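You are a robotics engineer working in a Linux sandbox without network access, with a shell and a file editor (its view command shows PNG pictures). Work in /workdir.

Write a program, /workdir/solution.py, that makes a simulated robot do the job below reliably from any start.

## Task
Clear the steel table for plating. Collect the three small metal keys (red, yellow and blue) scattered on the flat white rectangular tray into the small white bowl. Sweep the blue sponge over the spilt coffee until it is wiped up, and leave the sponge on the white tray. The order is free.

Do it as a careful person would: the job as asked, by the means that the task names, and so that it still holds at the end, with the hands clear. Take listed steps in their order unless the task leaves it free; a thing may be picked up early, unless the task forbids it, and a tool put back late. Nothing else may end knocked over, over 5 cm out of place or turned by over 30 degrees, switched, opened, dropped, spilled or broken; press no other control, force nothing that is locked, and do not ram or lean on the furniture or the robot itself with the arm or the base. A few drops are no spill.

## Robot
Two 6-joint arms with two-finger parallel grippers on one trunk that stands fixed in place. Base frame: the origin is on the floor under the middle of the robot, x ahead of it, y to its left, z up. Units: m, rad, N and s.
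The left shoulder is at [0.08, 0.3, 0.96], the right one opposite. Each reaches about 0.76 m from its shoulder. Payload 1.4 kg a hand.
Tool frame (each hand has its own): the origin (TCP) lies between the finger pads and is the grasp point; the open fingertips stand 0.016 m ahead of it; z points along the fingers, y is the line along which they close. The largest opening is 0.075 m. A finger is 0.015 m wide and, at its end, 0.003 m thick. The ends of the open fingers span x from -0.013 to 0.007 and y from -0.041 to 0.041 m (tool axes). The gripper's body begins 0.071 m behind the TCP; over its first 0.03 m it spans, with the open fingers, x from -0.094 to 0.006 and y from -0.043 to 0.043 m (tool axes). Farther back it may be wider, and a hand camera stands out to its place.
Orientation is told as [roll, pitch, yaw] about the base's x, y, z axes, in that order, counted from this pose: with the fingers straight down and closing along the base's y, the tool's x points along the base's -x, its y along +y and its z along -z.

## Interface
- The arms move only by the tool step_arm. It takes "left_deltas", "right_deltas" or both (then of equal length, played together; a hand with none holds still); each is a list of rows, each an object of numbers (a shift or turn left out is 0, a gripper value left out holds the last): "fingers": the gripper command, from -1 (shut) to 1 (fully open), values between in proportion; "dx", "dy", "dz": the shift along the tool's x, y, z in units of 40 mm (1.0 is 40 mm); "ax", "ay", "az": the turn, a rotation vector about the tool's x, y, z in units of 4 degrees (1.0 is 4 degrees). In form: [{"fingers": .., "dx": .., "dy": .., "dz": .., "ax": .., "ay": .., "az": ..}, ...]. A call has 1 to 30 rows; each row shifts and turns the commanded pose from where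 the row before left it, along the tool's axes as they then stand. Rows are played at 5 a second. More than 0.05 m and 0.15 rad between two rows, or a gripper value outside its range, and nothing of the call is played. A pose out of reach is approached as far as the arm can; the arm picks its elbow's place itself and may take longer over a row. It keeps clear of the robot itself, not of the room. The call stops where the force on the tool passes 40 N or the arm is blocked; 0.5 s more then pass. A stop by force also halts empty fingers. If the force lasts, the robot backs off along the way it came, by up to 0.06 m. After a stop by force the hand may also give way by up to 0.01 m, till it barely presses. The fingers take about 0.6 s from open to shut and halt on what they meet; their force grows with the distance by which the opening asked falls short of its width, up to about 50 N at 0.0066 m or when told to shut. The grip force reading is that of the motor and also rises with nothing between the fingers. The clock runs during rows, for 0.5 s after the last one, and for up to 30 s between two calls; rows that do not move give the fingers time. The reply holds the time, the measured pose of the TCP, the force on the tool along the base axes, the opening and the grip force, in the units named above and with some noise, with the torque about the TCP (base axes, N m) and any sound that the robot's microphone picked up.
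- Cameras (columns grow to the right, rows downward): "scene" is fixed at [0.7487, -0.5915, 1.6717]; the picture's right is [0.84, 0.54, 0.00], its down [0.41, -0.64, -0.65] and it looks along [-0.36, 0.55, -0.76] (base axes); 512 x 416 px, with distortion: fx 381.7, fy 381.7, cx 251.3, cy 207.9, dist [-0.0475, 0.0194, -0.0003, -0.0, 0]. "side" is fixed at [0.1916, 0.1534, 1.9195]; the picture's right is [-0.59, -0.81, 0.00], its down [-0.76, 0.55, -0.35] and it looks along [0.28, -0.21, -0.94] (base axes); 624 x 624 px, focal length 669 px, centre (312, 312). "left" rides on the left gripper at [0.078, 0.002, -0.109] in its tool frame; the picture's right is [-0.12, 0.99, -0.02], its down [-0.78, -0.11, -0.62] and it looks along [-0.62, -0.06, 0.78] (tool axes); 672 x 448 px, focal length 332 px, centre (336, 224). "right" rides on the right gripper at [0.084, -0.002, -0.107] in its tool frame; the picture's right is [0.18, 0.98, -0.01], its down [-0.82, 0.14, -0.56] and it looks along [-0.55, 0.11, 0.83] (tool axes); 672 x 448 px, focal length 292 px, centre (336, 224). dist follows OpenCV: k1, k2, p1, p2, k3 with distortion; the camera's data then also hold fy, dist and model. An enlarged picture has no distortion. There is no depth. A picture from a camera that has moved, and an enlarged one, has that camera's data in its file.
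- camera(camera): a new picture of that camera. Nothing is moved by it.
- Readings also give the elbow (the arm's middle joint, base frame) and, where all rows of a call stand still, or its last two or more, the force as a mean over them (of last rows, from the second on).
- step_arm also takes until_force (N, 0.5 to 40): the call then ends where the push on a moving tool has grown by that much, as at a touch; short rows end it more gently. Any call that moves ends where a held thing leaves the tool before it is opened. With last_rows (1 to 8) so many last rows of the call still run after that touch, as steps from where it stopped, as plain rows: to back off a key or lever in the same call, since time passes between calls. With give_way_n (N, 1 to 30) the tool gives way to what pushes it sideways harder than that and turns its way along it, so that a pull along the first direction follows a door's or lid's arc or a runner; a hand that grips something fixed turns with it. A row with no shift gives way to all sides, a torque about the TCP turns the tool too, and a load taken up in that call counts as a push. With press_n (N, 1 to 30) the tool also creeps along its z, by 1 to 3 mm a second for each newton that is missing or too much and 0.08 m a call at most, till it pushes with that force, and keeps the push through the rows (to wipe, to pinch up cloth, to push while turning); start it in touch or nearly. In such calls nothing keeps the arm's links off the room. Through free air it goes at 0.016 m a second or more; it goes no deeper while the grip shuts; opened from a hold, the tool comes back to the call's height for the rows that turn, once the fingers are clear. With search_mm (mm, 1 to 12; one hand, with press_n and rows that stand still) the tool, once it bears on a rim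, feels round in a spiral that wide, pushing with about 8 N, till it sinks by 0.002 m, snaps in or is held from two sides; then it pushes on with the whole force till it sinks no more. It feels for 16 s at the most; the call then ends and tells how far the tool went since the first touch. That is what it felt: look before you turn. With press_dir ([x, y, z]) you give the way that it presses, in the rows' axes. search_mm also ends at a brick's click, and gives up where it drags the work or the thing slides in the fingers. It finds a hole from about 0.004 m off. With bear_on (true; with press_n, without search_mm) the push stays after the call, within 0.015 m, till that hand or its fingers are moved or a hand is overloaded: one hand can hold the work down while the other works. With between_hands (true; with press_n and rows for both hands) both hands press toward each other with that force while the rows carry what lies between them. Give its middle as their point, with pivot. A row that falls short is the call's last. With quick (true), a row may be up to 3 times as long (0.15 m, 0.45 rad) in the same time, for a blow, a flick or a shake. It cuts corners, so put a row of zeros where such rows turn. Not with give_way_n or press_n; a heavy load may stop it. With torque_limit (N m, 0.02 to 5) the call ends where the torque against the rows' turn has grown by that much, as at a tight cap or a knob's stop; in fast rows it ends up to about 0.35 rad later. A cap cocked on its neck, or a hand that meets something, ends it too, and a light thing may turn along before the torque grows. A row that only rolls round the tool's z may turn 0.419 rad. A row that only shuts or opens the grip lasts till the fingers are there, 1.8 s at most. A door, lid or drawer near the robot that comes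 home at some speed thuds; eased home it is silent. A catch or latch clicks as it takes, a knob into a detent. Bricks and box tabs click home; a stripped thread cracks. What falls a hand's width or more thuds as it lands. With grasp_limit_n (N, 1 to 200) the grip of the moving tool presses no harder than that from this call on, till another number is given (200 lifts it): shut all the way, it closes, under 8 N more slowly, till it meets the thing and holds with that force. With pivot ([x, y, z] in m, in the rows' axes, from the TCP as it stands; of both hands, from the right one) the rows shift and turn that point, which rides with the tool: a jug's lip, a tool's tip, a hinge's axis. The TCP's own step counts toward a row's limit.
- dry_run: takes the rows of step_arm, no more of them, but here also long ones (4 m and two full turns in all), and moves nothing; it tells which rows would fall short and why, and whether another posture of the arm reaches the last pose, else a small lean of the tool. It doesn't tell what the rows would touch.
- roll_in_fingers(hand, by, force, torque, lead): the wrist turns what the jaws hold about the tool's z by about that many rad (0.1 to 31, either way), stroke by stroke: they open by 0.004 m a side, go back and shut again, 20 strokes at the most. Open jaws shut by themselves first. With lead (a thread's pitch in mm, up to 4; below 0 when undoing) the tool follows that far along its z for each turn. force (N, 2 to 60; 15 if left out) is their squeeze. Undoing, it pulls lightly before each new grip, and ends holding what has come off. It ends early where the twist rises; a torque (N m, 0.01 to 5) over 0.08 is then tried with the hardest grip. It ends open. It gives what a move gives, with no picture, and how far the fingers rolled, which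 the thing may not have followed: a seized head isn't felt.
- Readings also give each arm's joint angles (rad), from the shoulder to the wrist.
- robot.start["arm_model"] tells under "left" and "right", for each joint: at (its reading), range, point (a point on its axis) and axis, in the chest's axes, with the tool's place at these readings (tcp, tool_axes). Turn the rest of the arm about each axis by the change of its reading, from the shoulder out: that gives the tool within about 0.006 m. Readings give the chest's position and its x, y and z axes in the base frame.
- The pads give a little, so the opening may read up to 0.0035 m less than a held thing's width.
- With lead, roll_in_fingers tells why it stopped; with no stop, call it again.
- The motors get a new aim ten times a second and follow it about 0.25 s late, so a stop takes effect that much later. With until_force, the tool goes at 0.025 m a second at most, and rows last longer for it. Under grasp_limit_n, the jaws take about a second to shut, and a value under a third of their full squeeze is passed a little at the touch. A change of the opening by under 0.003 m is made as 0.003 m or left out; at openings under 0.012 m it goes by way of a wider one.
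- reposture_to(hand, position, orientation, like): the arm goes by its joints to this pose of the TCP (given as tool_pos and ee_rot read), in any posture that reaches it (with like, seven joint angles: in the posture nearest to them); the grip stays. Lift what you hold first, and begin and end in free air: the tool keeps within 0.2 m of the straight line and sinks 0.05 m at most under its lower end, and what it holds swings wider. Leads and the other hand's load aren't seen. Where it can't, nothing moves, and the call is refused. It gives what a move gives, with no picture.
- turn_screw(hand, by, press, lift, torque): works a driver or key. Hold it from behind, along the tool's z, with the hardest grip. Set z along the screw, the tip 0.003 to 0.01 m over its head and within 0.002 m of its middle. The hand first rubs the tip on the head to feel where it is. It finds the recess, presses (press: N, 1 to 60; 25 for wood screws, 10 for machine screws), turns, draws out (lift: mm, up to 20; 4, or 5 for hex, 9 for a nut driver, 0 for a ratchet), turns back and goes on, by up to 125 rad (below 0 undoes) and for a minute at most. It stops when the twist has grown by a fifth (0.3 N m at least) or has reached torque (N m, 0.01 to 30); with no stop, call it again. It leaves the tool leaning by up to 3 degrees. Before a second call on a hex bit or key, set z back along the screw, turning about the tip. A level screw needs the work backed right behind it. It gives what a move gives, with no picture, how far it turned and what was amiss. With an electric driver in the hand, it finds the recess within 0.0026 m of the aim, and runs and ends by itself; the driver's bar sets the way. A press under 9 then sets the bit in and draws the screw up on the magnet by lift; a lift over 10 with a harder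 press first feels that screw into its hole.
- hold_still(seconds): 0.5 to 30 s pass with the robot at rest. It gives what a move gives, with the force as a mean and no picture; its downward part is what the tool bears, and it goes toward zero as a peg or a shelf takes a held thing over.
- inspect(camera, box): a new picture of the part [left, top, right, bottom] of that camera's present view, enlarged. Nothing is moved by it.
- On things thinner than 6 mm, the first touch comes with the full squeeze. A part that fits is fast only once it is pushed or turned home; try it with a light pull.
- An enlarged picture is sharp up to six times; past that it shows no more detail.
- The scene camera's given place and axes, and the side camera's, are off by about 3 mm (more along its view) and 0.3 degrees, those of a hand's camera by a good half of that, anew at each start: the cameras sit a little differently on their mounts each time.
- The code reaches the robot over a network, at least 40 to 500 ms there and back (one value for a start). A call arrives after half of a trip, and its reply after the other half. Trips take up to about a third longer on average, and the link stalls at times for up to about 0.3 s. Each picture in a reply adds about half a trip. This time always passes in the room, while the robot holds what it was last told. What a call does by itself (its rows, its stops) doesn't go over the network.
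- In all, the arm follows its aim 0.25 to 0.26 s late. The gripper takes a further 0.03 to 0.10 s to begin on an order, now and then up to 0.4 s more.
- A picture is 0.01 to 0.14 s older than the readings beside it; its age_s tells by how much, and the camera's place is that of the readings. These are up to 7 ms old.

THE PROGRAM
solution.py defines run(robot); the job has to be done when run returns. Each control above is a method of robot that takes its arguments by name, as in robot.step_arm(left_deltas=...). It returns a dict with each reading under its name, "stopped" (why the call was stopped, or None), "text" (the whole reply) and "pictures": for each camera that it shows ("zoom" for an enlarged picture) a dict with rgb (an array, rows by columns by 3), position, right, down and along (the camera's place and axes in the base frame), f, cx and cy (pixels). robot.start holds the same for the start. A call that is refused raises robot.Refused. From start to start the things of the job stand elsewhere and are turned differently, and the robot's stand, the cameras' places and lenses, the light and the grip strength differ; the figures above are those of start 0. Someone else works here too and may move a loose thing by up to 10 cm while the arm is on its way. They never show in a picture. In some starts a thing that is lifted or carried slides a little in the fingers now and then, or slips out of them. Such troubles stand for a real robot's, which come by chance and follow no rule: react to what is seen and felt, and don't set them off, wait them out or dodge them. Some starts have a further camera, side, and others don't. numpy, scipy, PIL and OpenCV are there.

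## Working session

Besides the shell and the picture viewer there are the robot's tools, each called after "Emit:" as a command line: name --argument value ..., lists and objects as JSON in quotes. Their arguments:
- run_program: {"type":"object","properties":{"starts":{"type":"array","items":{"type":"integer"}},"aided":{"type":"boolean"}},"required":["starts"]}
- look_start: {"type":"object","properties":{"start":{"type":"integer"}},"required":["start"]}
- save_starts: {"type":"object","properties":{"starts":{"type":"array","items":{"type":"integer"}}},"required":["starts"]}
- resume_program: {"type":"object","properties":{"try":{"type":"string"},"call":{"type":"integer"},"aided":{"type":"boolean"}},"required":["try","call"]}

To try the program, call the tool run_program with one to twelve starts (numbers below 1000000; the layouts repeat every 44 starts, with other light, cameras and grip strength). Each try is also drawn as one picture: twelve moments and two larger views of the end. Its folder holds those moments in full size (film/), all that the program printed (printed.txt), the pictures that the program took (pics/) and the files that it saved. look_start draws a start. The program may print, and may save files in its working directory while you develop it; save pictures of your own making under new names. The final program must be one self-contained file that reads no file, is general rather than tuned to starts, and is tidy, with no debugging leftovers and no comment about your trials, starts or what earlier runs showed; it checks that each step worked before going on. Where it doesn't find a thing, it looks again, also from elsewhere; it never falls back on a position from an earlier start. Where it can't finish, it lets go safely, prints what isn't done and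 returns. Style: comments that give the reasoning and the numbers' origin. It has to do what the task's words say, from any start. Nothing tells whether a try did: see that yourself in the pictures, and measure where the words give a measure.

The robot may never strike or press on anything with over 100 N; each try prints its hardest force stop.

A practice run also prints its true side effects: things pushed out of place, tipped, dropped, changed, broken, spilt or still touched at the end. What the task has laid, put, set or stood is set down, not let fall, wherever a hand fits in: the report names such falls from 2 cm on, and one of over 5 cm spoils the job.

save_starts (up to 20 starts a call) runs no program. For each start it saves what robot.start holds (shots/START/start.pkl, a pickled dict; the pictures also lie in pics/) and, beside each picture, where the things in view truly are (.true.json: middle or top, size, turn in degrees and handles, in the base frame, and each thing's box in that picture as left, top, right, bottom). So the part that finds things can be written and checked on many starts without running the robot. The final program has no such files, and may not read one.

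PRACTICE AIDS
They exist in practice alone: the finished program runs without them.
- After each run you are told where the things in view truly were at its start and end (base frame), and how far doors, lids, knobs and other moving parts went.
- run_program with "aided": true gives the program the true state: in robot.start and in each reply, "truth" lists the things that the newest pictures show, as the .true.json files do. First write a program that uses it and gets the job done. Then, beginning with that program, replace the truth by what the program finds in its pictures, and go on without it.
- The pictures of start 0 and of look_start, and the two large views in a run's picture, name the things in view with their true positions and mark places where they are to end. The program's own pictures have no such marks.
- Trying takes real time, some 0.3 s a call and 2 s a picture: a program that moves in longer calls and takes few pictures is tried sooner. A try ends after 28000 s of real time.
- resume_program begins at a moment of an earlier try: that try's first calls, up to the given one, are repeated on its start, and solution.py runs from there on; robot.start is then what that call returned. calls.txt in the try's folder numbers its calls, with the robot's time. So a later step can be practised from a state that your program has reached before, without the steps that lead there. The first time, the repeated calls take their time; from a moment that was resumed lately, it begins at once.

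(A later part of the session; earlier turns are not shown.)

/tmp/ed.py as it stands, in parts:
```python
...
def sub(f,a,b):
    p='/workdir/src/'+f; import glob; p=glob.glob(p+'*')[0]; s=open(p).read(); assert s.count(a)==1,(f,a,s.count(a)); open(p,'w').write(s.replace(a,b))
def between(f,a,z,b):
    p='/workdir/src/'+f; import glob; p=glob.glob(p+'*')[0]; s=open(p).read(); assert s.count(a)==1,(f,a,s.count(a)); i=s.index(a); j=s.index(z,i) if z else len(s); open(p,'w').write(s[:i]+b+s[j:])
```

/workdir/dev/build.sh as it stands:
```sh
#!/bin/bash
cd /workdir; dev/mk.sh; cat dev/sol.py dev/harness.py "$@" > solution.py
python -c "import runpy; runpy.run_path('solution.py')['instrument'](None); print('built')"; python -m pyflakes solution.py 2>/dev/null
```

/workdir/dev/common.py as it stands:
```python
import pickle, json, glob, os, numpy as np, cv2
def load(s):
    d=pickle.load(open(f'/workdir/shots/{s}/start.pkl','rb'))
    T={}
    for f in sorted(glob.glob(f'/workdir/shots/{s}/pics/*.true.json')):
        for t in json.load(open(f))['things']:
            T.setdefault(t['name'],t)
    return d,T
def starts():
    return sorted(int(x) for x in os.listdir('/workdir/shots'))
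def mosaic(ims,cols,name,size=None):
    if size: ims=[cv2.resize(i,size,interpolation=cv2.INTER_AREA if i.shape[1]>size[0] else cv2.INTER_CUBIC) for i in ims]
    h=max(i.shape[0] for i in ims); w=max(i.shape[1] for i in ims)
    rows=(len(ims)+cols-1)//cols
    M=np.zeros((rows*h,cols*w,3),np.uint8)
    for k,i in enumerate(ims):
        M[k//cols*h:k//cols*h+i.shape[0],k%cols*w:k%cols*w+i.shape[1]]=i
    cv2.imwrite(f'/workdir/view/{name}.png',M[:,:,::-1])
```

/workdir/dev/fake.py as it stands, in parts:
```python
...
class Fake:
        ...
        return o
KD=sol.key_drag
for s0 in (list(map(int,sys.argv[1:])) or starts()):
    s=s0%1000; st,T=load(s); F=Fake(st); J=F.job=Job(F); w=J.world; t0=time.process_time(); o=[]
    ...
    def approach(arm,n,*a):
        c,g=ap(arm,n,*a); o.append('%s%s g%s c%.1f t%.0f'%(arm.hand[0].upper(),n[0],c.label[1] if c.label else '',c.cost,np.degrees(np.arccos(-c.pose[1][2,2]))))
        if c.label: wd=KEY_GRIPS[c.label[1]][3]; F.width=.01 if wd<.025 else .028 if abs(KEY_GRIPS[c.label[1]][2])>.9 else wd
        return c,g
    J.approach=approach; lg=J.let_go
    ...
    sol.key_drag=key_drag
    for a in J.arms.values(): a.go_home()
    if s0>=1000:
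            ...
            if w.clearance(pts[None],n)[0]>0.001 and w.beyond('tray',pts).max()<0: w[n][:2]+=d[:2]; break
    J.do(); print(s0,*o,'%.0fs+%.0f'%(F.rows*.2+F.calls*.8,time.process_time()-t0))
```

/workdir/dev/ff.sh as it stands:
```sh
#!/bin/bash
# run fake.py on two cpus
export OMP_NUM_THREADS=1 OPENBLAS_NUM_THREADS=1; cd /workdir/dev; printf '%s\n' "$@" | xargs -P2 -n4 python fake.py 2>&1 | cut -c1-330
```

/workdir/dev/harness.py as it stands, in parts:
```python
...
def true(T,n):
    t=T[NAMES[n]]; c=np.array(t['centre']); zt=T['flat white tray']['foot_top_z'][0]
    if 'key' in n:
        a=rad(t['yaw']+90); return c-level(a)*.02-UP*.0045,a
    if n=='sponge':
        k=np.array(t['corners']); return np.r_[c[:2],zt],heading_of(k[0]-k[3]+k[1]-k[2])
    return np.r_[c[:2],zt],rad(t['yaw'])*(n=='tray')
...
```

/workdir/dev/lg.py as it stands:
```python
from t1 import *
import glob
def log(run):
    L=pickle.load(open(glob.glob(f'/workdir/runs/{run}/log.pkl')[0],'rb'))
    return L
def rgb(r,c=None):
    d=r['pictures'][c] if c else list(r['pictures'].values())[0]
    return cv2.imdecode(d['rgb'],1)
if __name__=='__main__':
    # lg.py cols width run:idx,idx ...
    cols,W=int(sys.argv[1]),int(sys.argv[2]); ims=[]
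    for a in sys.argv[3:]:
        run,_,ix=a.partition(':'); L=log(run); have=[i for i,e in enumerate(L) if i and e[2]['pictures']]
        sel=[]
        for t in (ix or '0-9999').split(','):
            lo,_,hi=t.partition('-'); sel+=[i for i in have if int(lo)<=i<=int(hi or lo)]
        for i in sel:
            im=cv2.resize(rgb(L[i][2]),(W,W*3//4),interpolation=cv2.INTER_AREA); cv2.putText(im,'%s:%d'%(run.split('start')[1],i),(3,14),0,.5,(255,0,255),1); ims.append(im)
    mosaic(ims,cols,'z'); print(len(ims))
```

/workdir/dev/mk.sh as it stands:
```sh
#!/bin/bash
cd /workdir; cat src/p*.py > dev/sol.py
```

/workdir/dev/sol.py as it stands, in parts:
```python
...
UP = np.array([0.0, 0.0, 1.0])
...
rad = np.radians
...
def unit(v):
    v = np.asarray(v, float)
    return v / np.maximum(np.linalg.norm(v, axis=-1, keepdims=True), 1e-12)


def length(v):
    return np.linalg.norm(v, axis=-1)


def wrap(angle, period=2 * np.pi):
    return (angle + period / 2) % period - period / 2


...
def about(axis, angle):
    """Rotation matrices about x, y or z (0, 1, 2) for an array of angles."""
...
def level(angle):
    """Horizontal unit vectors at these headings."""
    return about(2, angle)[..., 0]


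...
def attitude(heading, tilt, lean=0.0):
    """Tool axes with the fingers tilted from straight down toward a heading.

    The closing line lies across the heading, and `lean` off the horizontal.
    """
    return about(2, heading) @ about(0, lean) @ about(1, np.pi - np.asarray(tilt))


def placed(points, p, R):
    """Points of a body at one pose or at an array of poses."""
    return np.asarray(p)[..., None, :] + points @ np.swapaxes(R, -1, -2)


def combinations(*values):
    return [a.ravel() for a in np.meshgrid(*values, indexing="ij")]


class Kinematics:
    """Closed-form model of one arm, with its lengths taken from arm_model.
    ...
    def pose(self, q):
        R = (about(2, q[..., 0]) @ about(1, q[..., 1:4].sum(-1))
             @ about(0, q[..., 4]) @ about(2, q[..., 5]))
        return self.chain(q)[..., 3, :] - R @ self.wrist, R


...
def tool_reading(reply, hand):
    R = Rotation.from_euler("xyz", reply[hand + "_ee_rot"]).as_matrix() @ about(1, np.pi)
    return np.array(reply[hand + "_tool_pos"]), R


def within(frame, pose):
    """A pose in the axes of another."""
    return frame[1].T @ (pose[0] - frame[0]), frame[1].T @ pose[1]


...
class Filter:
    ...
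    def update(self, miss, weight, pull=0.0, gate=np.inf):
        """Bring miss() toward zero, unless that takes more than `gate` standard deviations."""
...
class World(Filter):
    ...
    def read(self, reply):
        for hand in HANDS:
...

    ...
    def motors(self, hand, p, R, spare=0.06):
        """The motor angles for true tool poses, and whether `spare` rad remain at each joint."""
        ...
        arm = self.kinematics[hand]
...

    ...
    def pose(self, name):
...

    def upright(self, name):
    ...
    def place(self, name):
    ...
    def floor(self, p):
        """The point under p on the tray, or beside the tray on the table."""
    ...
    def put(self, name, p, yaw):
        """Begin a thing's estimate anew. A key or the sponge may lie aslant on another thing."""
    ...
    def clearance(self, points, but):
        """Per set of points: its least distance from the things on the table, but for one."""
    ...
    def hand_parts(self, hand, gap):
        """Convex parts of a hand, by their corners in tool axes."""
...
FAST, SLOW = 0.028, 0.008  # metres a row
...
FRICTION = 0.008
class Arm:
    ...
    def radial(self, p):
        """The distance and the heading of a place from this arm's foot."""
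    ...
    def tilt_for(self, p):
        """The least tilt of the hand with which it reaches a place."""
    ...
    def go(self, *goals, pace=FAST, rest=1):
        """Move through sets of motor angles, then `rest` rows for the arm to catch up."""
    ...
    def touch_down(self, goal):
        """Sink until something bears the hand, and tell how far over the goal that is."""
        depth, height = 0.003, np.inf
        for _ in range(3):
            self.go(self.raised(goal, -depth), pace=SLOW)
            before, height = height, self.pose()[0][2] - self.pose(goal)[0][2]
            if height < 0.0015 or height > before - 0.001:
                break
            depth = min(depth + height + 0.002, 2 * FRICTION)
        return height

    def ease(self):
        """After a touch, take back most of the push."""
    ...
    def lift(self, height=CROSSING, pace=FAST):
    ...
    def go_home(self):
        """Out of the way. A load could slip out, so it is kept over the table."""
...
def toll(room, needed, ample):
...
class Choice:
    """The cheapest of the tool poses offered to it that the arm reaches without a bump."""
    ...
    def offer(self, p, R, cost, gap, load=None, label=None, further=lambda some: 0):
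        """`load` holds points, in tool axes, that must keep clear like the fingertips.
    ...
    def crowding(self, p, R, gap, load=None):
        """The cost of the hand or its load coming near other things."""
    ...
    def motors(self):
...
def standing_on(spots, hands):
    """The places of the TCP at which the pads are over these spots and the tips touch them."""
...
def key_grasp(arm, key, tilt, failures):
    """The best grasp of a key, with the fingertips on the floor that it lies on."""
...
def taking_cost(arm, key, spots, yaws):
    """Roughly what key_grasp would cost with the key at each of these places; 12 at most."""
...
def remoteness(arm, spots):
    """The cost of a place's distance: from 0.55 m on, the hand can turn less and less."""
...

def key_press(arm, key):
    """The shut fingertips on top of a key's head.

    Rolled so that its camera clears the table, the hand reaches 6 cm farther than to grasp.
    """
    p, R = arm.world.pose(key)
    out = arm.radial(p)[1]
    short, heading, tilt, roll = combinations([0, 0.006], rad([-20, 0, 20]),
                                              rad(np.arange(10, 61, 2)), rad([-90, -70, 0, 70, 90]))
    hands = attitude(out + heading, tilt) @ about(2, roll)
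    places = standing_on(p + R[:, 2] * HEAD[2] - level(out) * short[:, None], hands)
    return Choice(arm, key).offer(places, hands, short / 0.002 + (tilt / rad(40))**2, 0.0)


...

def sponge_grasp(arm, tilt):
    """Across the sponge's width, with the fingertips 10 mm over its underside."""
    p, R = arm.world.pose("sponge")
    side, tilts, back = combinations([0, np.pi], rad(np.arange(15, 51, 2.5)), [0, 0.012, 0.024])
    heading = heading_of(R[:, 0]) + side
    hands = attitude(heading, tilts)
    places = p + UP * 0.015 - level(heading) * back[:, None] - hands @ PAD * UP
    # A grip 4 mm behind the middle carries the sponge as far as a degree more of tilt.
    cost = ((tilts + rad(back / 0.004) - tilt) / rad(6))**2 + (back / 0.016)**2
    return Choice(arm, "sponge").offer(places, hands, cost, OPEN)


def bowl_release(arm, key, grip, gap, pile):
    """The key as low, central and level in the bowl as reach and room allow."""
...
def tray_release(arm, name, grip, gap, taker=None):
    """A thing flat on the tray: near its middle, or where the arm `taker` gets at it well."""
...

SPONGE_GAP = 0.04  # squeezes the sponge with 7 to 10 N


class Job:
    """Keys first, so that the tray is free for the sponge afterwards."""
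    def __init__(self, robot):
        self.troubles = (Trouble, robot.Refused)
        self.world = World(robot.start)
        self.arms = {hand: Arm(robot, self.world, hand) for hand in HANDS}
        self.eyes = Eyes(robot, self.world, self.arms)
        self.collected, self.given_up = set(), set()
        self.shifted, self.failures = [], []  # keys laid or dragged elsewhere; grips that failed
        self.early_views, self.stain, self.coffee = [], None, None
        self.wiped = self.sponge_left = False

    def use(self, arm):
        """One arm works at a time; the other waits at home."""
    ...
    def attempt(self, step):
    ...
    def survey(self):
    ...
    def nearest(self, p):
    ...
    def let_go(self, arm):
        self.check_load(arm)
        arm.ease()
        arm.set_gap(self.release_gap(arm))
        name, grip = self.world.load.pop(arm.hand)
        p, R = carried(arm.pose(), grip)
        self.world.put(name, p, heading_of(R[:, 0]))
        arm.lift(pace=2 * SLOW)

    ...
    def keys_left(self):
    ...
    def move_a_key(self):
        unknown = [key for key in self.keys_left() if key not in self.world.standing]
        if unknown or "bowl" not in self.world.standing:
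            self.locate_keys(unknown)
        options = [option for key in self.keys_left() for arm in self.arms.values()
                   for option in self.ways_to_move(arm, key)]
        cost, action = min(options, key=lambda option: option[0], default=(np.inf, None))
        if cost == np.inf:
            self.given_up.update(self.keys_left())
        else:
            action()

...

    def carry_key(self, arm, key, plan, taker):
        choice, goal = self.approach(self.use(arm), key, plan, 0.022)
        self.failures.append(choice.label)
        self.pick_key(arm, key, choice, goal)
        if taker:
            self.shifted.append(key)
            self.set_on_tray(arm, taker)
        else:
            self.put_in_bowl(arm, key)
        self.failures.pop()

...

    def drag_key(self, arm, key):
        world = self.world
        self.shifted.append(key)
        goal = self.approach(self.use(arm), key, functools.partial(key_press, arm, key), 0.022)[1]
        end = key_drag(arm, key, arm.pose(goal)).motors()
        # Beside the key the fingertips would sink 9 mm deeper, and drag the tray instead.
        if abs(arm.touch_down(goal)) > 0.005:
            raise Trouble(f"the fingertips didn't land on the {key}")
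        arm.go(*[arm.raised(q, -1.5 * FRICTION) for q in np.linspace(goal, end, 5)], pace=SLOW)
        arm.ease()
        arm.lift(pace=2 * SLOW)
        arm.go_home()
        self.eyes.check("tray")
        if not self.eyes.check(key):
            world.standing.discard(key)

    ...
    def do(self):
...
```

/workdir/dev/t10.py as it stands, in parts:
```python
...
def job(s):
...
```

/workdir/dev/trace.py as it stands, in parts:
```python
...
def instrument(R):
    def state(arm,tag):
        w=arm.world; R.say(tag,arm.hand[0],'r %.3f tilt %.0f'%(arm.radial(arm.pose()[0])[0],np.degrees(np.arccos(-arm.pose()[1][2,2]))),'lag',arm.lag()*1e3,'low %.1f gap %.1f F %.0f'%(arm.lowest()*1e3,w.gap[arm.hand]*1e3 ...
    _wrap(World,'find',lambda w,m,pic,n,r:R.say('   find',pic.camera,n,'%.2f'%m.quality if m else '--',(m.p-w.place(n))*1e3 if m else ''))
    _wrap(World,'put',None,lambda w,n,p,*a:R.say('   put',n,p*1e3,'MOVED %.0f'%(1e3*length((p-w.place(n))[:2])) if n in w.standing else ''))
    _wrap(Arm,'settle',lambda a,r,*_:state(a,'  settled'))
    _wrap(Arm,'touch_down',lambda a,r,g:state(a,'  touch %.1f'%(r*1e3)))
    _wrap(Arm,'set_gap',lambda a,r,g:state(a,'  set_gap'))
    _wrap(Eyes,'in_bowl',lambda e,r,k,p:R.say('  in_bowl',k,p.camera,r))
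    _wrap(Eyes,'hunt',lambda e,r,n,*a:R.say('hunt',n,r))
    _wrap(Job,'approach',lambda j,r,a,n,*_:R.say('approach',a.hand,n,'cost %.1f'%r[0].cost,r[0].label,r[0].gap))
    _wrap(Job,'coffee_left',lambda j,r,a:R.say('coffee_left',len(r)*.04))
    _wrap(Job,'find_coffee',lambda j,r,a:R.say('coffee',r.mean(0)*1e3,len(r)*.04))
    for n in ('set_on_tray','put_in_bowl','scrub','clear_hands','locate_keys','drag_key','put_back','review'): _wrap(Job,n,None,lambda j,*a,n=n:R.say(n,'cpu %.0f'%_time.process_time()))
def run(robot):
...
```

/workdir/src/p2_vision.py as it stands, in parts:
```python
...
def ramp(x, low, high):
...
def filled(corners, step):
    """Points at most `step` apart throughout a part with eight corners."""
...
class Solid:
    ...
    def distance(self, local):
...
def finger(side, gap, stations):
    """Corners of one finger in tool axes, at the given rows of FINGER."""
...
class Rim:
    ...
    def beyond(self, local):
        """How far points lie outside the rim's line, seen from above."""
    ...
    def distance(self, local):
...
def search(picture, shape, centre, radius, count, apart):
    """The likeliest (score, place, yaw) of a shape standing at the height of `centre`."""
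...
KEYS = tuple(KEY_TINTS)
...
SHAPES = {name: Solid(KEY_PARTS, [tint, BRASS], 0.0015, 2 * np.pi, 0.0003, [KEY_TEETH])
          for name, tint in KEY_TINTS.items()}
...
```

```bash
cd /workdir/dev; cat > t14.py <<'E'
from t10 import *
import pickle
out=[]
for s in map(int,sys.argv[2:]):
    J=job(s); w=J.world; rng=np.random.default_rng(s)
    for n in KEYS:
      for rep in range(4):
        x0=w[n].copy()
        for _ in range(200):
            d=level(rng.uniform(0,7))*rng.uniform(.05,.1); pts=placed(SHAPES[n].points,*w.pose(n))+d
            if w.clearance(pts[None],n)[0]>0.001 and w.beyond('tray',pts).max()<0: w[n][:2]+=d[:2]; break
        for k in KEYS:
            if k!=n: w.standing.discard(k)
        c=min(key_grasp(a,n,rad(35),[]).cost for a in J.arms.values()); r=min(a.radial(w.place(n))[0] for a in J.arms.values())
        out.append((s,n,w[n].copy(),c,r)); w[n][:]=x0; w.standing.update(KEYS)
pickle.dump(out,open(sys.argv[1],'wb'))
E
export OMP_NUM_THREADS=1; (python t14.py /tmp/m1.pkl 0 1 2 3 4 5 6 7 8 9 10 11 12 13 14 15 & python t14.py /tmp/m2.pkl 16 17 18 19 21 22 23 24 25 26 27 28 29 30 31; wait); python -c "
import pickle,numpy as np
o=pickle.load(open('/tmp/m1.pkl','rb'))+pickle.load(open('/tmp/m2.pkl','rb'))
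c=np.array([x[3] for x in o]); r=np.array([x[4] for x in o]); print(len(o),(c>4).mean(),(c>8).mean(),np.isinf(c).mean()); print(np.sort(r[np.isinf(c)]).round(3)); print([x[0] for x in o if np.isinf(x[3])])"
```

```text
372 0.1881720430107527 0.12365591397849462 0.09946236559139784
[0.595 0.634 0.659 0.665 0.673 0.673 0.674 0.675 0.676 0.677 0.678 0.68
 0.685 0.686 0.688 0.691 0.694 0.695 0.695 0.696 0.697 0.698 0.701 0.701
 0.704 0.706 0.707 0.709 0.712 0.713 0.714 0.723 0.723 0.724 0.725 0.73
 0.732]
[1, 1, 1, 1, 3, 3, 3, 7, 7, 8, 8, 8, 11, 11, 11, 11, 11, 11, 12, 16, 16, 16, 16, 22, 26, 26, 26, 26, 26, 26, 26, 26, 26, 26, 27, 27, 27]
```

```bash
cd /workdir/dev; cat replay.py | head -30; cat > t15.py <<'E'
from t1 import *
import pickle,re,glob
for run in sorted(glob.glob('/workdir/runs/012_*')):
    log=pickle.load(open(run+'/log.pkl','rb')); L=open(run+'/trace.txt').read().split('\n')
    for i,l in enumerate(L):
        if ' approach ' in l and 'None' not in l and 'touch' in L[i+1]:
            a=int(l.split()[0]); b=int(L[i+1].split()[0]); h=l.split()[2]
            K=Kinematics(log[0][2],h); P=[tool_reading(log[k][2],h) for k in range(a,b+2)]
            tip=np.array([p+R[:,2]*.016 for p,R in P]); out=unit((tip[0]-K.foot)*[1,1,0]); d=(tip-tip[0])*1e3
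            low=float(re.search(r'low (\S+)',L[i+1]).group(1))
            print(run[-2:],L[i+1].split()[7],' '.join('%4.1f/%4.1f'%(x@out,x[2]-d[-2,2]+low-4) for x in d[1:]),end=' | ')
    print()
E
python t15.py
```

```text
# replays a log into the current program as long as the kinds of calls agree
from lg import *
import sol, traceback
exec(open('trace.py').read().split('def run')[0]); _time=time
class End(Exception): pass
class Rep:
    class Refused(Exception): pass
    def __init__(s,L,lo,hi): s.L=L; s.i=0; s.lo=lo; s.hi=hi; s.start=s.get()
    def get(s):
        r=dict(s.L[s.i][2]); r['pictures']={c:dict(d,rgb=cv2.imdecode(d['rgb'],1)) for c,d in r['pictures'].items()}; return r
    def say(s,*a):
        if s.i>=s.lo: print(s.i,*a)
    def __getattr__(s,n):
        def call(**k):
            s.i+=1
            if s.i>s.hi or s.i>=len(s.L) or s.L[s.i][0]!=n or s.L[s.i][1].get('camera')!=k.get('camera'): raise End(s.i,n)
            return s.get()
        return call
def replay(run,lo,hi):
    R=Rep(log(run),lo,hi); instrument(R); J=Job(R)
    try: J.do()
    except End as e: print('end',e)
    return J
if __name__=='__main__': replay(sys.argv[1],int(sys.argv[2]),int(sys.argv[3]))
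45 36  1.0/ 5.1  2.1/ 2.0  2.9/ 1.5  3.1/ 1.7 | 45 44  2.3/ 3.0  3.7/ 2.3  4.3/ 2.3 | 45 44  3.2/ 2.5  4.1/ 2.3  4.1/ 2.6 | 45 38  0.5/ 1.4  0.5/ 1.4 | 45 28 -0.4/ 1.4 -0.3/ 1.3  0.6/ 2.2 | 45 40  2.2/ 1.4  1.7/ 1.6 | 
52 35  0.6/ 1.3  0.4/ 1.1 | 52 43  0.8/ 2.3  2.2/ 2.3  3.0/ 2.7 | 52 48  1.5/ 2.8  7.0/ 1.8 10.6/ 1.9 15.2/ 7.5 | 52 36 -0.4/ 0.6  0.4/ 1.9 | 52 44  0.9/ 1.6  1.1/ 1.5  3.2/ 7.4 | 52 36  1.2/ 6.1  2.9/ 3.2  4.2/ 2.2  5.0/ 1.8 | 
55 38  2.7/ 0.2  2.7/ 0.1 | 55 35 -0.8/ 0.9  2.3/ 1.5 | 55 43 -1.8/ 1.6 -2.0/ 1.0 -1.0/ 1.5 | 55 43  3.2/ 1.0  2.2/ 1.4 | 55 38  0.3/ 0.6 -1.0/ 0.9 | 55 36  0.5/ 1.7  1.3/ 0.7  1.4/ 0.5 | 
60 38  3.1/ 1.9  3.2/ 1.7  3.2/ 1.6 | 60 47  2.9/ 2.7  5.7/ 2.4  5.4/ 2.5 | 60 48  9.4/ 2.0 11.1/ 1.8 13.3/ 2.7 | 60 40  2.8/ 0.1  3.4/ 0.2 | 60 39  2.1/ 4.1  3.6/ 1.8  4.2/ 1.9 | 60 38  1.9/ 0.5  2.5/ 0.8 | 
65 38  1.0/ 1.3  2.1/ 2.6 | 65 40  2.1/-2.7  2.5/-0.6 | 65 40  1.9/-2.4  2.7/-2.1 | 65 39  1.8/ 2.0  2.3/ 1.7  2.0/ 1.7 | 65 39  2.9/ 2.4  4.1/ 2.1  4.0/ 2.3 | 65 41  2.7/ 5.6  6.4/ 4.5 10.1/ 4.7 13.2/10.8 | 
70 43  1.4/ 2.1  1.5/ 2.0  0.2/ 2.3 | 70 41  2.6/ 3.3  4.8/ 2.7  5.1/ 1.9 | 70 41  4.1/ 2.0  5.4/ 1.6  5.4/ 2.1 | 70 41  2.7/ 2.4  3.3/ 2.4  3.6/ 2.1 | 
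71 47  3.2/ 2.8  8.3/ 2.9  8.0/ 3.7 | 71 37  3.7/ 3.6  4.9/ 1.6  7.3/ 1.6  7.7/ 1.6 | 71 46  1.1/ 1.2  2.5/ 2.3 | 71 31  1.5/ 1.7  1.4/ 1.5  1.7/ 1.6 | 71 45 -0.9/ 2.8 -0.3/ 2.5  0.3/ 6.4 | 71 36  0.3/ 1.2  0.4/ 3.5 | 
```

```bash
cd /workdir/dev; cat ed.py; cat > t16.py <<'E'
from t10 import *
import pickle
o=[x for x in pickle.load(open('/tmp/m1.pkl','rb'))+pickle.load(open('/tmp/m2.pkl','rb')) if np.isinf(x[3])]
def rake(arm,key,h,pulls,mids,slack):
    w=arm.world; p,R=w.upright(key); out=arm.radial(p)[1]; ch=Choice(arm,key)
    tips=np.vstack([filled(part,.003) for part in w.hand_parts(arm.hand,0)[:2]])
    pull,mid,behind,heading,tilt,roll=combinations(rad(pulls),mids,np.arange(.010,.045,.003),rad([-15,0,15]),rad(np.arange(20,63,3)),rad([-90,-70,0,70,90]))
    hands=attitude(out+heading,tilt)@about(2,roll)
    places=standing_on(p+R[:,0]*mid[:,None]+h*UP+level(out+pull)*behind[:,None],hands)
    ok=w.motors(arm.hand,places,hands)[1]; places,hands,pull,mid=places[ok],hands[ok],pull[ok],mid[ok]
    if not ok.any(): return np.inf
    g=SHAPES[key].distance((placed(tips,places,hands)-p)@R).min(1); ok=(g>slack)&(g<slack+.003)
    if not ok.any(): return np.inf
    return ch.offer(places[ok],hands[ok],(pull[ok]/rad(40))**2+abs(mid[ok])/.01,0.).cost
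res=[]
for s,n,x,c,r in sorted(o,key=lambda x:x[4]):
    J=job(s); w=J.world; w[n][:]=x
    for k in KEYS:
        if k!=n: w.standing.discard(k)
    a=J.nearest(w.place(n)); room=w.clearance(placed(SHAPES[n].points,*w.pose(n))[None],n)[0]
    v=[key_press(a,n).cost,rake(a,n,.003,[0,-25,25],[0],.0005),rake(a,n,.004,[0,-25,25,-50,50],[0],.0005),rake(a,n,.004,[0,-25,25,-50,50,-70,70],[0],.0005),rake(a,n,.003,[0,-25,25,-50,50],[0,.012,-.012],.0005),rake(a,n,.0,[0,-25,25,-50,50],[0],.002)]
    res.append(v); print(s,'%.3f %2.0f %4.0f'%(r,room*1e3,np.degrees(wrap(x[5]-a.radial(w.place(n))[1]))),*['%.0f'%u for u in v],end=' | ')
print(np.isfinite(res).sum(0))
E
OMP_NUM_THREADS=2 python t16.py
```

```text
import re
def sub(f,a,b):
    p='/workdir/src/'+f; import glob; p=glob.glob(p+'*')[0]; s=open(p).read(); assert s.count(a)==1,(f,a,s.count(a)); open(p,'w').write(s.replace(a,b))
def between(f,a,z,b):
    p='/workdir/src/'+f; import glob; p=glob.glob(p+'*')[0]; s=open(p).read(); assert s.count(a)==1,(f,a,s.count(a)); i=s.index(a); j=s.index(z,i) if z else len(s); open(p,'w').write(s[:i]+b+s[j:])
12 0.595  3   65 1 inf 4 4 6 inf | 1 0.634  7   70 2 1 1 1 1 1 | 22 0.659  3   72 2 inf inf inf inf inf | 1 0.665 12   71 2 inf 3 3 3 inf | 3 0.673  1   76 2 2 2 2 2 3 | 3 0.673 15  127 2 3 2 2 3 inf | 1 0.674 14   68 2 5 3 3 3 inf | 7 0.675 15   81 2 3 2 2 3 6 | 11 0.676 23   61 2 2 1 1 2 5 | 3 0.677  5  126 2 inf 3 3 3 inf | 7 0.678 11   82 2 inf 5 4 4 inf | 1 0.680 14   66 2 6 3 3 3 inf | 11 0.685 22   59 2 2 2 2 2 5 | 8 0.686 14  105 2 2 2 2 2 2 | 8 0.688 16  102 3 2 2 2 2 5 | 11 0.691 23 -103 3 2 2 2 2 4 | 11 0.694 21 -104 3 2 2 2 2 4 | 11 0.695 17   58 3 4 3 3 4 inf | 26 0.695 12  -12 3 6 4 4 4 4 | 8 0.696 16  104 3 4 2 2 4 9 | 11 0.697 17   57 3 3 3 3 3 11 | 26 0.698 18   -7 3 4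 3 3 3 4 | 27 0.701 14  112 3 2 2 2 2 5 | 26 0.701 12   -9 3 5 3 3 4 4 | 26 0.704  5  -53 3 4 3 3 4 6 | 16 0.706 26   67 3 5 4 4 5 inf | 16 0.707 35   63 3 4 3 3 4 7 | 26 0.709 32 -151 3 5 4 4 4 6 | 26 0.712 11 -160 3 5 5 5 5 7 | 26 0.713 29 -163 3 6 4 4 5 7 | 16 0.714 23   65 3 inf 5 5 6 inf | 27 0.723  7  113 3 inf inf inf inf inf | 26 0.723 18 -162 3 inf 6 6 6 inf | 27 0.724  1  112 3 inf 11 7 inf inf | 26 0.725  8 -150 4 inf 8 6 7 inf | 16 0.730  4   66 4 inf inf inf inf inf | 26 0.732 23 -153 4 inf 7 7 7 inf | [37 25 34 34 33 20]
```

```bash
cd /workdir/dev; cat > /tmp/x.py <<'E'
from ed import *
between('p6','def key_press','def sponge_grasp','''def key_rake(arm, key):
    """The shut fingertips just behind a key's head; the label is the shift that rakes it in.

    Rolled so that its camera clears the table, the hand reaches 6 cm farther than to grasp.
    """
    world, choice = arm.world, Choice(arm, key)
    p, R = world.floor(world.place(key)), world.upright(key)[1]
    out, outline = arm.radial(p)[1], placed(SHAPES[key].points, p, R)
    tips = np.vstack([filled(finger(side, 0, [0, 1]), 0.004) for side in (-1, 1)])
    behind, heading, tilt, roll = combinations(np.arange(0.012, 0.043, 0.003), rad([-15, 0, 15]),
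                                               rad(np.arange(26, 63, 3)), rad([-85, 0, 85]))
    hands = attitude(out + heading, tilt) @ about(2, roll)
    for askew in rad([0, -20, 20, -40, 40, -60, 60]):
        shifts = -np.outer(np.arange(0.01, 0.101, 0.01), level(out + askew))
        room = np.minimum.accumulate(world.clearance(outline + shifts[:, None], key))
        costs = (np.where(room > 0.001, length(shifts) / 0.04, np.inf) + remoteness(arm, p + shifts)
                 + taking_cost(arm, key, p + shifts, world[key][5]))
        shift = shifts[costs.argmin()]
        # It is enough that the sloping fingers hook over the upper half of the head's edge.
        places = standing_on(p + 0.004 * UP + np.outer(behind, level(out + askew)), hands)
        apart = SHAPES[key].distance((placed(tips, places, hands) - p) @ R).min(1)
        fits = (apart > 0) & (apart < 0.005) & world.motors(arm.hand, places + shift, hands)[1]
        cost = 0.3 * costs.min() + askew**2 + (tilt / rad(40))**2 + 2 * ramp(apart, 0.003, 0)
        choice.offer(places, hands, np.where(fits, cost, np.inf), 0.0, label=shift,
                     further=lambda some: choice.crowding(places[some] + shift, hands[some], 0.0))
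    return choice


''')
between('p7','        options = [option for key','    def carry_key','''        pairs = list(itertools.product(self.arms.values(), self.keys_left()))
        options = [option for arm, key in pairs for option in self.ways_to_carry(arm, key)]
        if all(cost > RAKING for cost, _ in options):
            options += [(RAKING + key_rake(arm, key).cost + 3 * self.raked.count(key),
                         functools.partial(self.rake_key, arm, key)) for arm, key in pairs]
        cost, action = min(options, key=lambda option: option[0], default=(np.inf, None))
        if cost == np.inf:
            self.given_up.update(self.keys_left())
        else:
            action()

    def ways_to_carry(self, arm, key):
        """Pairs of a cost and an action: into the bowl, or to the arm that is nearer to it."""
        bowl, pile = self.world.place("bowl"), len(self.collected)
        failed = 3 * sum(name == key for name, _ in self.failures)
        for last in {arm.hand, self.nearest(bowl).hand}:
            taker = None if last == arm.hand else self.arms[last]
            # The key is to stay about level, so the grasp has the tilt that its goal calls for.
            tilt = rad(42) if taker else np.clip(arm.tilt_for(bowl), *rad([20, 40]))
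            plan = functools.partial(key_grasp, arm, key, tilt, self.failures)
            grasp = plan()
            if grasp.pose:
                grip = within(grasp.pose, self.world.upright(key))
                cost = 0.4 * bowl_release(self.arms[last], key, grip, grasp.gap, pile).cost
                if taker:
                    cost = (min(cost, 8) + 2 + 12 * self.passed_on.count(key)
                            + tray_release(arm, key, grip, grasp.gap, taker).cost)
                yield (grasp.cost + cost + failed,
                       functools.partial(self.carry_key, arm, key, plan, taker))

''')
sub('p7','''            self.shifted.append(key)
            self.set_on_tray''','''            self.passed_on.append(key)
            self.set_on_tray''')
sub('p7','''        self.shifted, self.failures = [], []  # keys laid or dragged elsewhere; grips that failed
''','''        self.passed_on, self.raked = [], []  # keys, once for each time
        self.failures = []  # pairs of a key and the grip that failed on it
''')
sub('p7','''7 to 10 N
''','''7 to 10 N
RAKING = 16  # a key that would cost more than this to carry is raked nearer first
''')
between('p7','    def drag_key','        arm.ease()\n        arm.lift(pace=2 * SLOW)\n        arm.go_home()','''    def rake_key(self, arm, key):
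        world = self.world
        self.raked.append(key)
        choice, goal = self.approach(self.use(arm), key, lambda: key_rake(arm, key), 0.022)
        p, R = arm.pose(goal)
        # The first 6 mm bring the fingers up to the key. A light push keeps them on the floor.
        line = np.linspace(p, p + choice.label + 0.006 * unit(choice.label), 6)
        arm.touch_down(goal)
        arm.go(*world.motors(arm.hand, line - 1.5 * FRICTION * UP, R)[0], pace=SLOW)
        self.failures = [failure for failure in self.failures if failure[0] != key]
''')
sub('p4','if height < 0.0015 or','if height < 0.0025 or')
E
PYTHONPATH=. python /tmp/x.py; sed -i 's/drag_key/rake_key/' trace.py; ./mk.sh
python - <<'E'
s=open('fake.py').read()
s=s.replace("KD=sol.key_drag\n","")
i=s.index("    kd=KD"); j=s.index("    for a in J.arms.values(): a.go_home()")
s=s[:i]+s[j:]
s=s.replace("""        c,g=ap(arm,n,*a); o.append""","""        c,g=ap(arm,n,*a)
        if isinstance(c.label,np.ndarray): w[n][:2]+=c.label[:2]; o.append('%s%s RAKE %.0f c%.1f|'%(arm.hand[0].upper(),n[0],length(c.label)*1e3,c.cost)); return c,g
        o.append""")
s=s.replace("    J.do(); print","""    if s0>=100000:
        import pickle; x=[x for x in pickle.load(open('/tmp/m1.pkl','rb'))+pickle.load(open('/tmp/m2.pkl','rb')) if x[0]==s and np.isinf(x[3])][s0//1000-100]; w.put(n,*true(T,n)); w[x[1]][:]=x[2]
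    J.do(); print""")
open('fake.py','w').write(s)
E
./ff.sh 100001 100003 100007 100008 100011 100012 100016 101016 102016 100022 100026 105026 109026 100027 101027 102027 | cut -c1-230
```

```text
100001 Ry g1 c2.1 t30 >B 8,44,s25| Rr g13 c3.6 t43 >B 8,51,s12| Rb RAKE 80 c3.1| Rb g3 c1.3 t40 >B 0,47,s10| Ls g c1.8 t43 >T 18| 214s+12
100003 Rb g9 c2.7 t35 >B 8,33,s10| Rr g1 c3.3 t45 >B 0,35,s10| Ly RAKE 100 c5.1| Ry g9 c2.6 t35 >B 0,42,s10| Ls g c0.4 t35 >T 35| 207s+9
100007 Rr g6 c2.1 t38 >B 0,28,s2| Lb g4 c0.9 t38 >B 8,45,s20| Ry RAKE 100 c6.9| Ry g10 c3.3 t40 >B 0,42,s10| Ls g c0.4 t35 >T 34| 218s+8
100008 Lr g4 c1.9 t38 >B 8,44,s20| Lb g0 c0.6 t35 >B 0,45,s15| Ly RAKE 100 c5.9| Ry g7 c2.7 t38 >B 0,42,s7| Ls g c0.4 t35 >T 27| 205s+9
100011 Ry g3 c1.5 t40 >B 8,28,s10| Lb g6 c1.7 t43 >T 22| Rb g0 c0.8 t38 >B 8,35,s2| Rr RAKE 100 c6.3| Rr g5 c1.6 t40 >B 0,42,s5| Ls g c0.6 t40 >T 24| 237s+9
100012 Ry g0 c0.7 t18 >B 0,28,s8| Rb g5 c1.6 t35 >B 0,35,s0| Rr RAKE 40 c8.2| Rr g9 c2.4 t30 >B 0,42,s5| Ls g c0.6 t40 >T 33| 202s+14
100016 Ry g10 c2.7 t38 >B 8,38,s17| Rr g15 c5.9 t45 >B 8,40,s5| Rb RAKE 100 c10.2| Rb g9 c2.4 t38 >B 8,42,s17| Ls g c1.0 t43 >T 24| 202s+10
101016 Ry g10 c2.7 t38 >B 8,38,s17| Rr g15 c5.9 t45 >B 8,40,s5| Rb RAKE 100 c13.9| Rb g7 c2.4 t43 >B 0,42,s3| Ls g c1.0 t43 >T 24| 202s+10
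102016 Ry g10 c2.7 t38 >B 8,38,s17| Rr g15 c5.9 t45 >B 8,40,s5| Ls g c1.0 t43 >T 24| Not done: the blue key is not in the bowl. 151s+11
100022 Rb g4 c1.2 t40 >B 0,28,s0| Ry g6 c1.5 t33 >B 0,35,s8| Lr RAKE 100 c7.7| Lr g12 c4.4 t38 >T 32| Rr g0 c0.5 t30 >B 8,42,s0| Ls g c0.4 t30 >T 35| 241s+11
100026 Rb g1 c1.5 t45 >B 8,44,s16| Ry g5 c2.8 t45 >B 8,45,s19| Rr RAKE 90 c10.6| Rr g4 c2.4 t45 >B 8,52,s10| Ls g c1.7 t45 >T 22| 207s+10
105026 Rb g1 c1.5 t45 >B 8,44,s16| Lr g2 c1.4 t43 >T 22| Rr g6 c1.5 t40 >B 8,55,s15| Ls g c1.7 t45 >T 22| Ry RAKE 10 c18.0| Not done: the yellow key is not in the bowl. 213s+15
109026 Ry g5 c2.8 t45 >B 8,44,s19| Lr g2 c1.4 t43 >T 22| Rr g6 c1.5 t40 >B 8,55,s15| Rb RAKE 50 c17.4| Rb g14 c9.4 t48 >B 0,47,s8| Ls g c1.7 t45 >T 22| 238s+14
100027 Rr g13 c4.7 t45 >B 0,44,s0| Lb g0 c0.7 t38 >T 17| Rb g17 c5.6 t43 >B 8,35,s15| Ls g c0.4 t35 >T 26| Not done: the yellow key is not in the bowl. 185s+20
101027 Rr g13 c4.7 t45 >B 0,44,s0| Lb g0 c0.7 t38 >T 17| Rb g17 c5.6 t43 >B 8,35,s15| Ly RAKE 100 c7.9| Ly g8 c2.3 t43 >T 22| Ry g12 c3.9 t43 >B 8,42,s3| Ls g c0.4 t35 >T 26| 271s+24
102027 Rr g13 c4.7 t45 >B 0,44,s0| Lb g0 c0.7 t38 >T 17| Rb g17 c5.6 t43 >B 8,35,s15| Ls g c0.4 t35 >T 26| Not done: the yellow key is not in the bowl. 185s+19
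```

```bash
cd /workdir/dev; cat > /tmp/x.py <<'E'
from ed import *
between('p6','        room = np.minimum.accumulate','        shift = shifts[','''        room = world.clearance(outline + shifts[:, None], key)
        costs = (length(shifts) / 0.025 + toll(room, 0, 0.02) + remoteness(arm, p + shifts)
                 + taking_cost(arm, key, p + shifts, world[key][5]))
        costs[np.minimum.accumulate(room) < 0.001] = np.inf
''')
E
PYTHONPATH=. python /tmp/x.py; cat > exp_rake.py <<'E'

_do=Job.do
def do(self):
    R=self.eyes.robot; w=self.world; self.survey(); out=[]
    tp=lambda n:true(R.T,n)[0].copy()
    for k in range(2):
        opts=[(a.radial(w.place(key))[0],key,a.hand) for key in KEYS if key in w.standing and key not in self.raked for a in self.arms.values() if key_rake(a,key).pose]
        if not opts: break
        r,key,h=max(opts); k0,t0,y0=tp(key),tp('tray'),true(R.T,key)[1]; a=self.arms[h]; c=key_rake(a,key)
        self.attempt(lambda:self.rake_key(a,key)); d=tp(key)-k0
        out.append('r%.3f want %.0f got %.0f side %.0f turn %.0f tray %.0f'%(r,1e3*length(c.label),1e3*d@unit(c.label),1e3*np.cross(unit(c.label),d)[2],np.degrees(wrap(true(R.T,key)[1]-y0)),1e3*length(tp('tray')-t0)))
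    print(*out,sep=' | '); _do(self)
Job.do=do
E
cd ..; dev/build.sh dev/trace.py dev/exp_rake.py; dev/ff.sh 100001 100016 | cut -c1-200
```

```text
built
100001 Ry g1 c2.1 t30 >B 8,44,s25| Rr g13 c3.6 t43 >B 8,51,s12| Rb RAKE 80 c3.8| Rb g3 c1.3 t40 >B 0,47,s10| Ls g c1.8 t43 >T 18| 214s+13
100016 Ry g10 c2.7 t38 >B 8,38,s17| Rr g15 c5.9 t45 >B 8,40,s5| Rb RAKE 100 c10.6| Rb g9 c2.4 t38 >B 8,42,s17| Ls g c1.0 t43 >T 24| 202s+10
```

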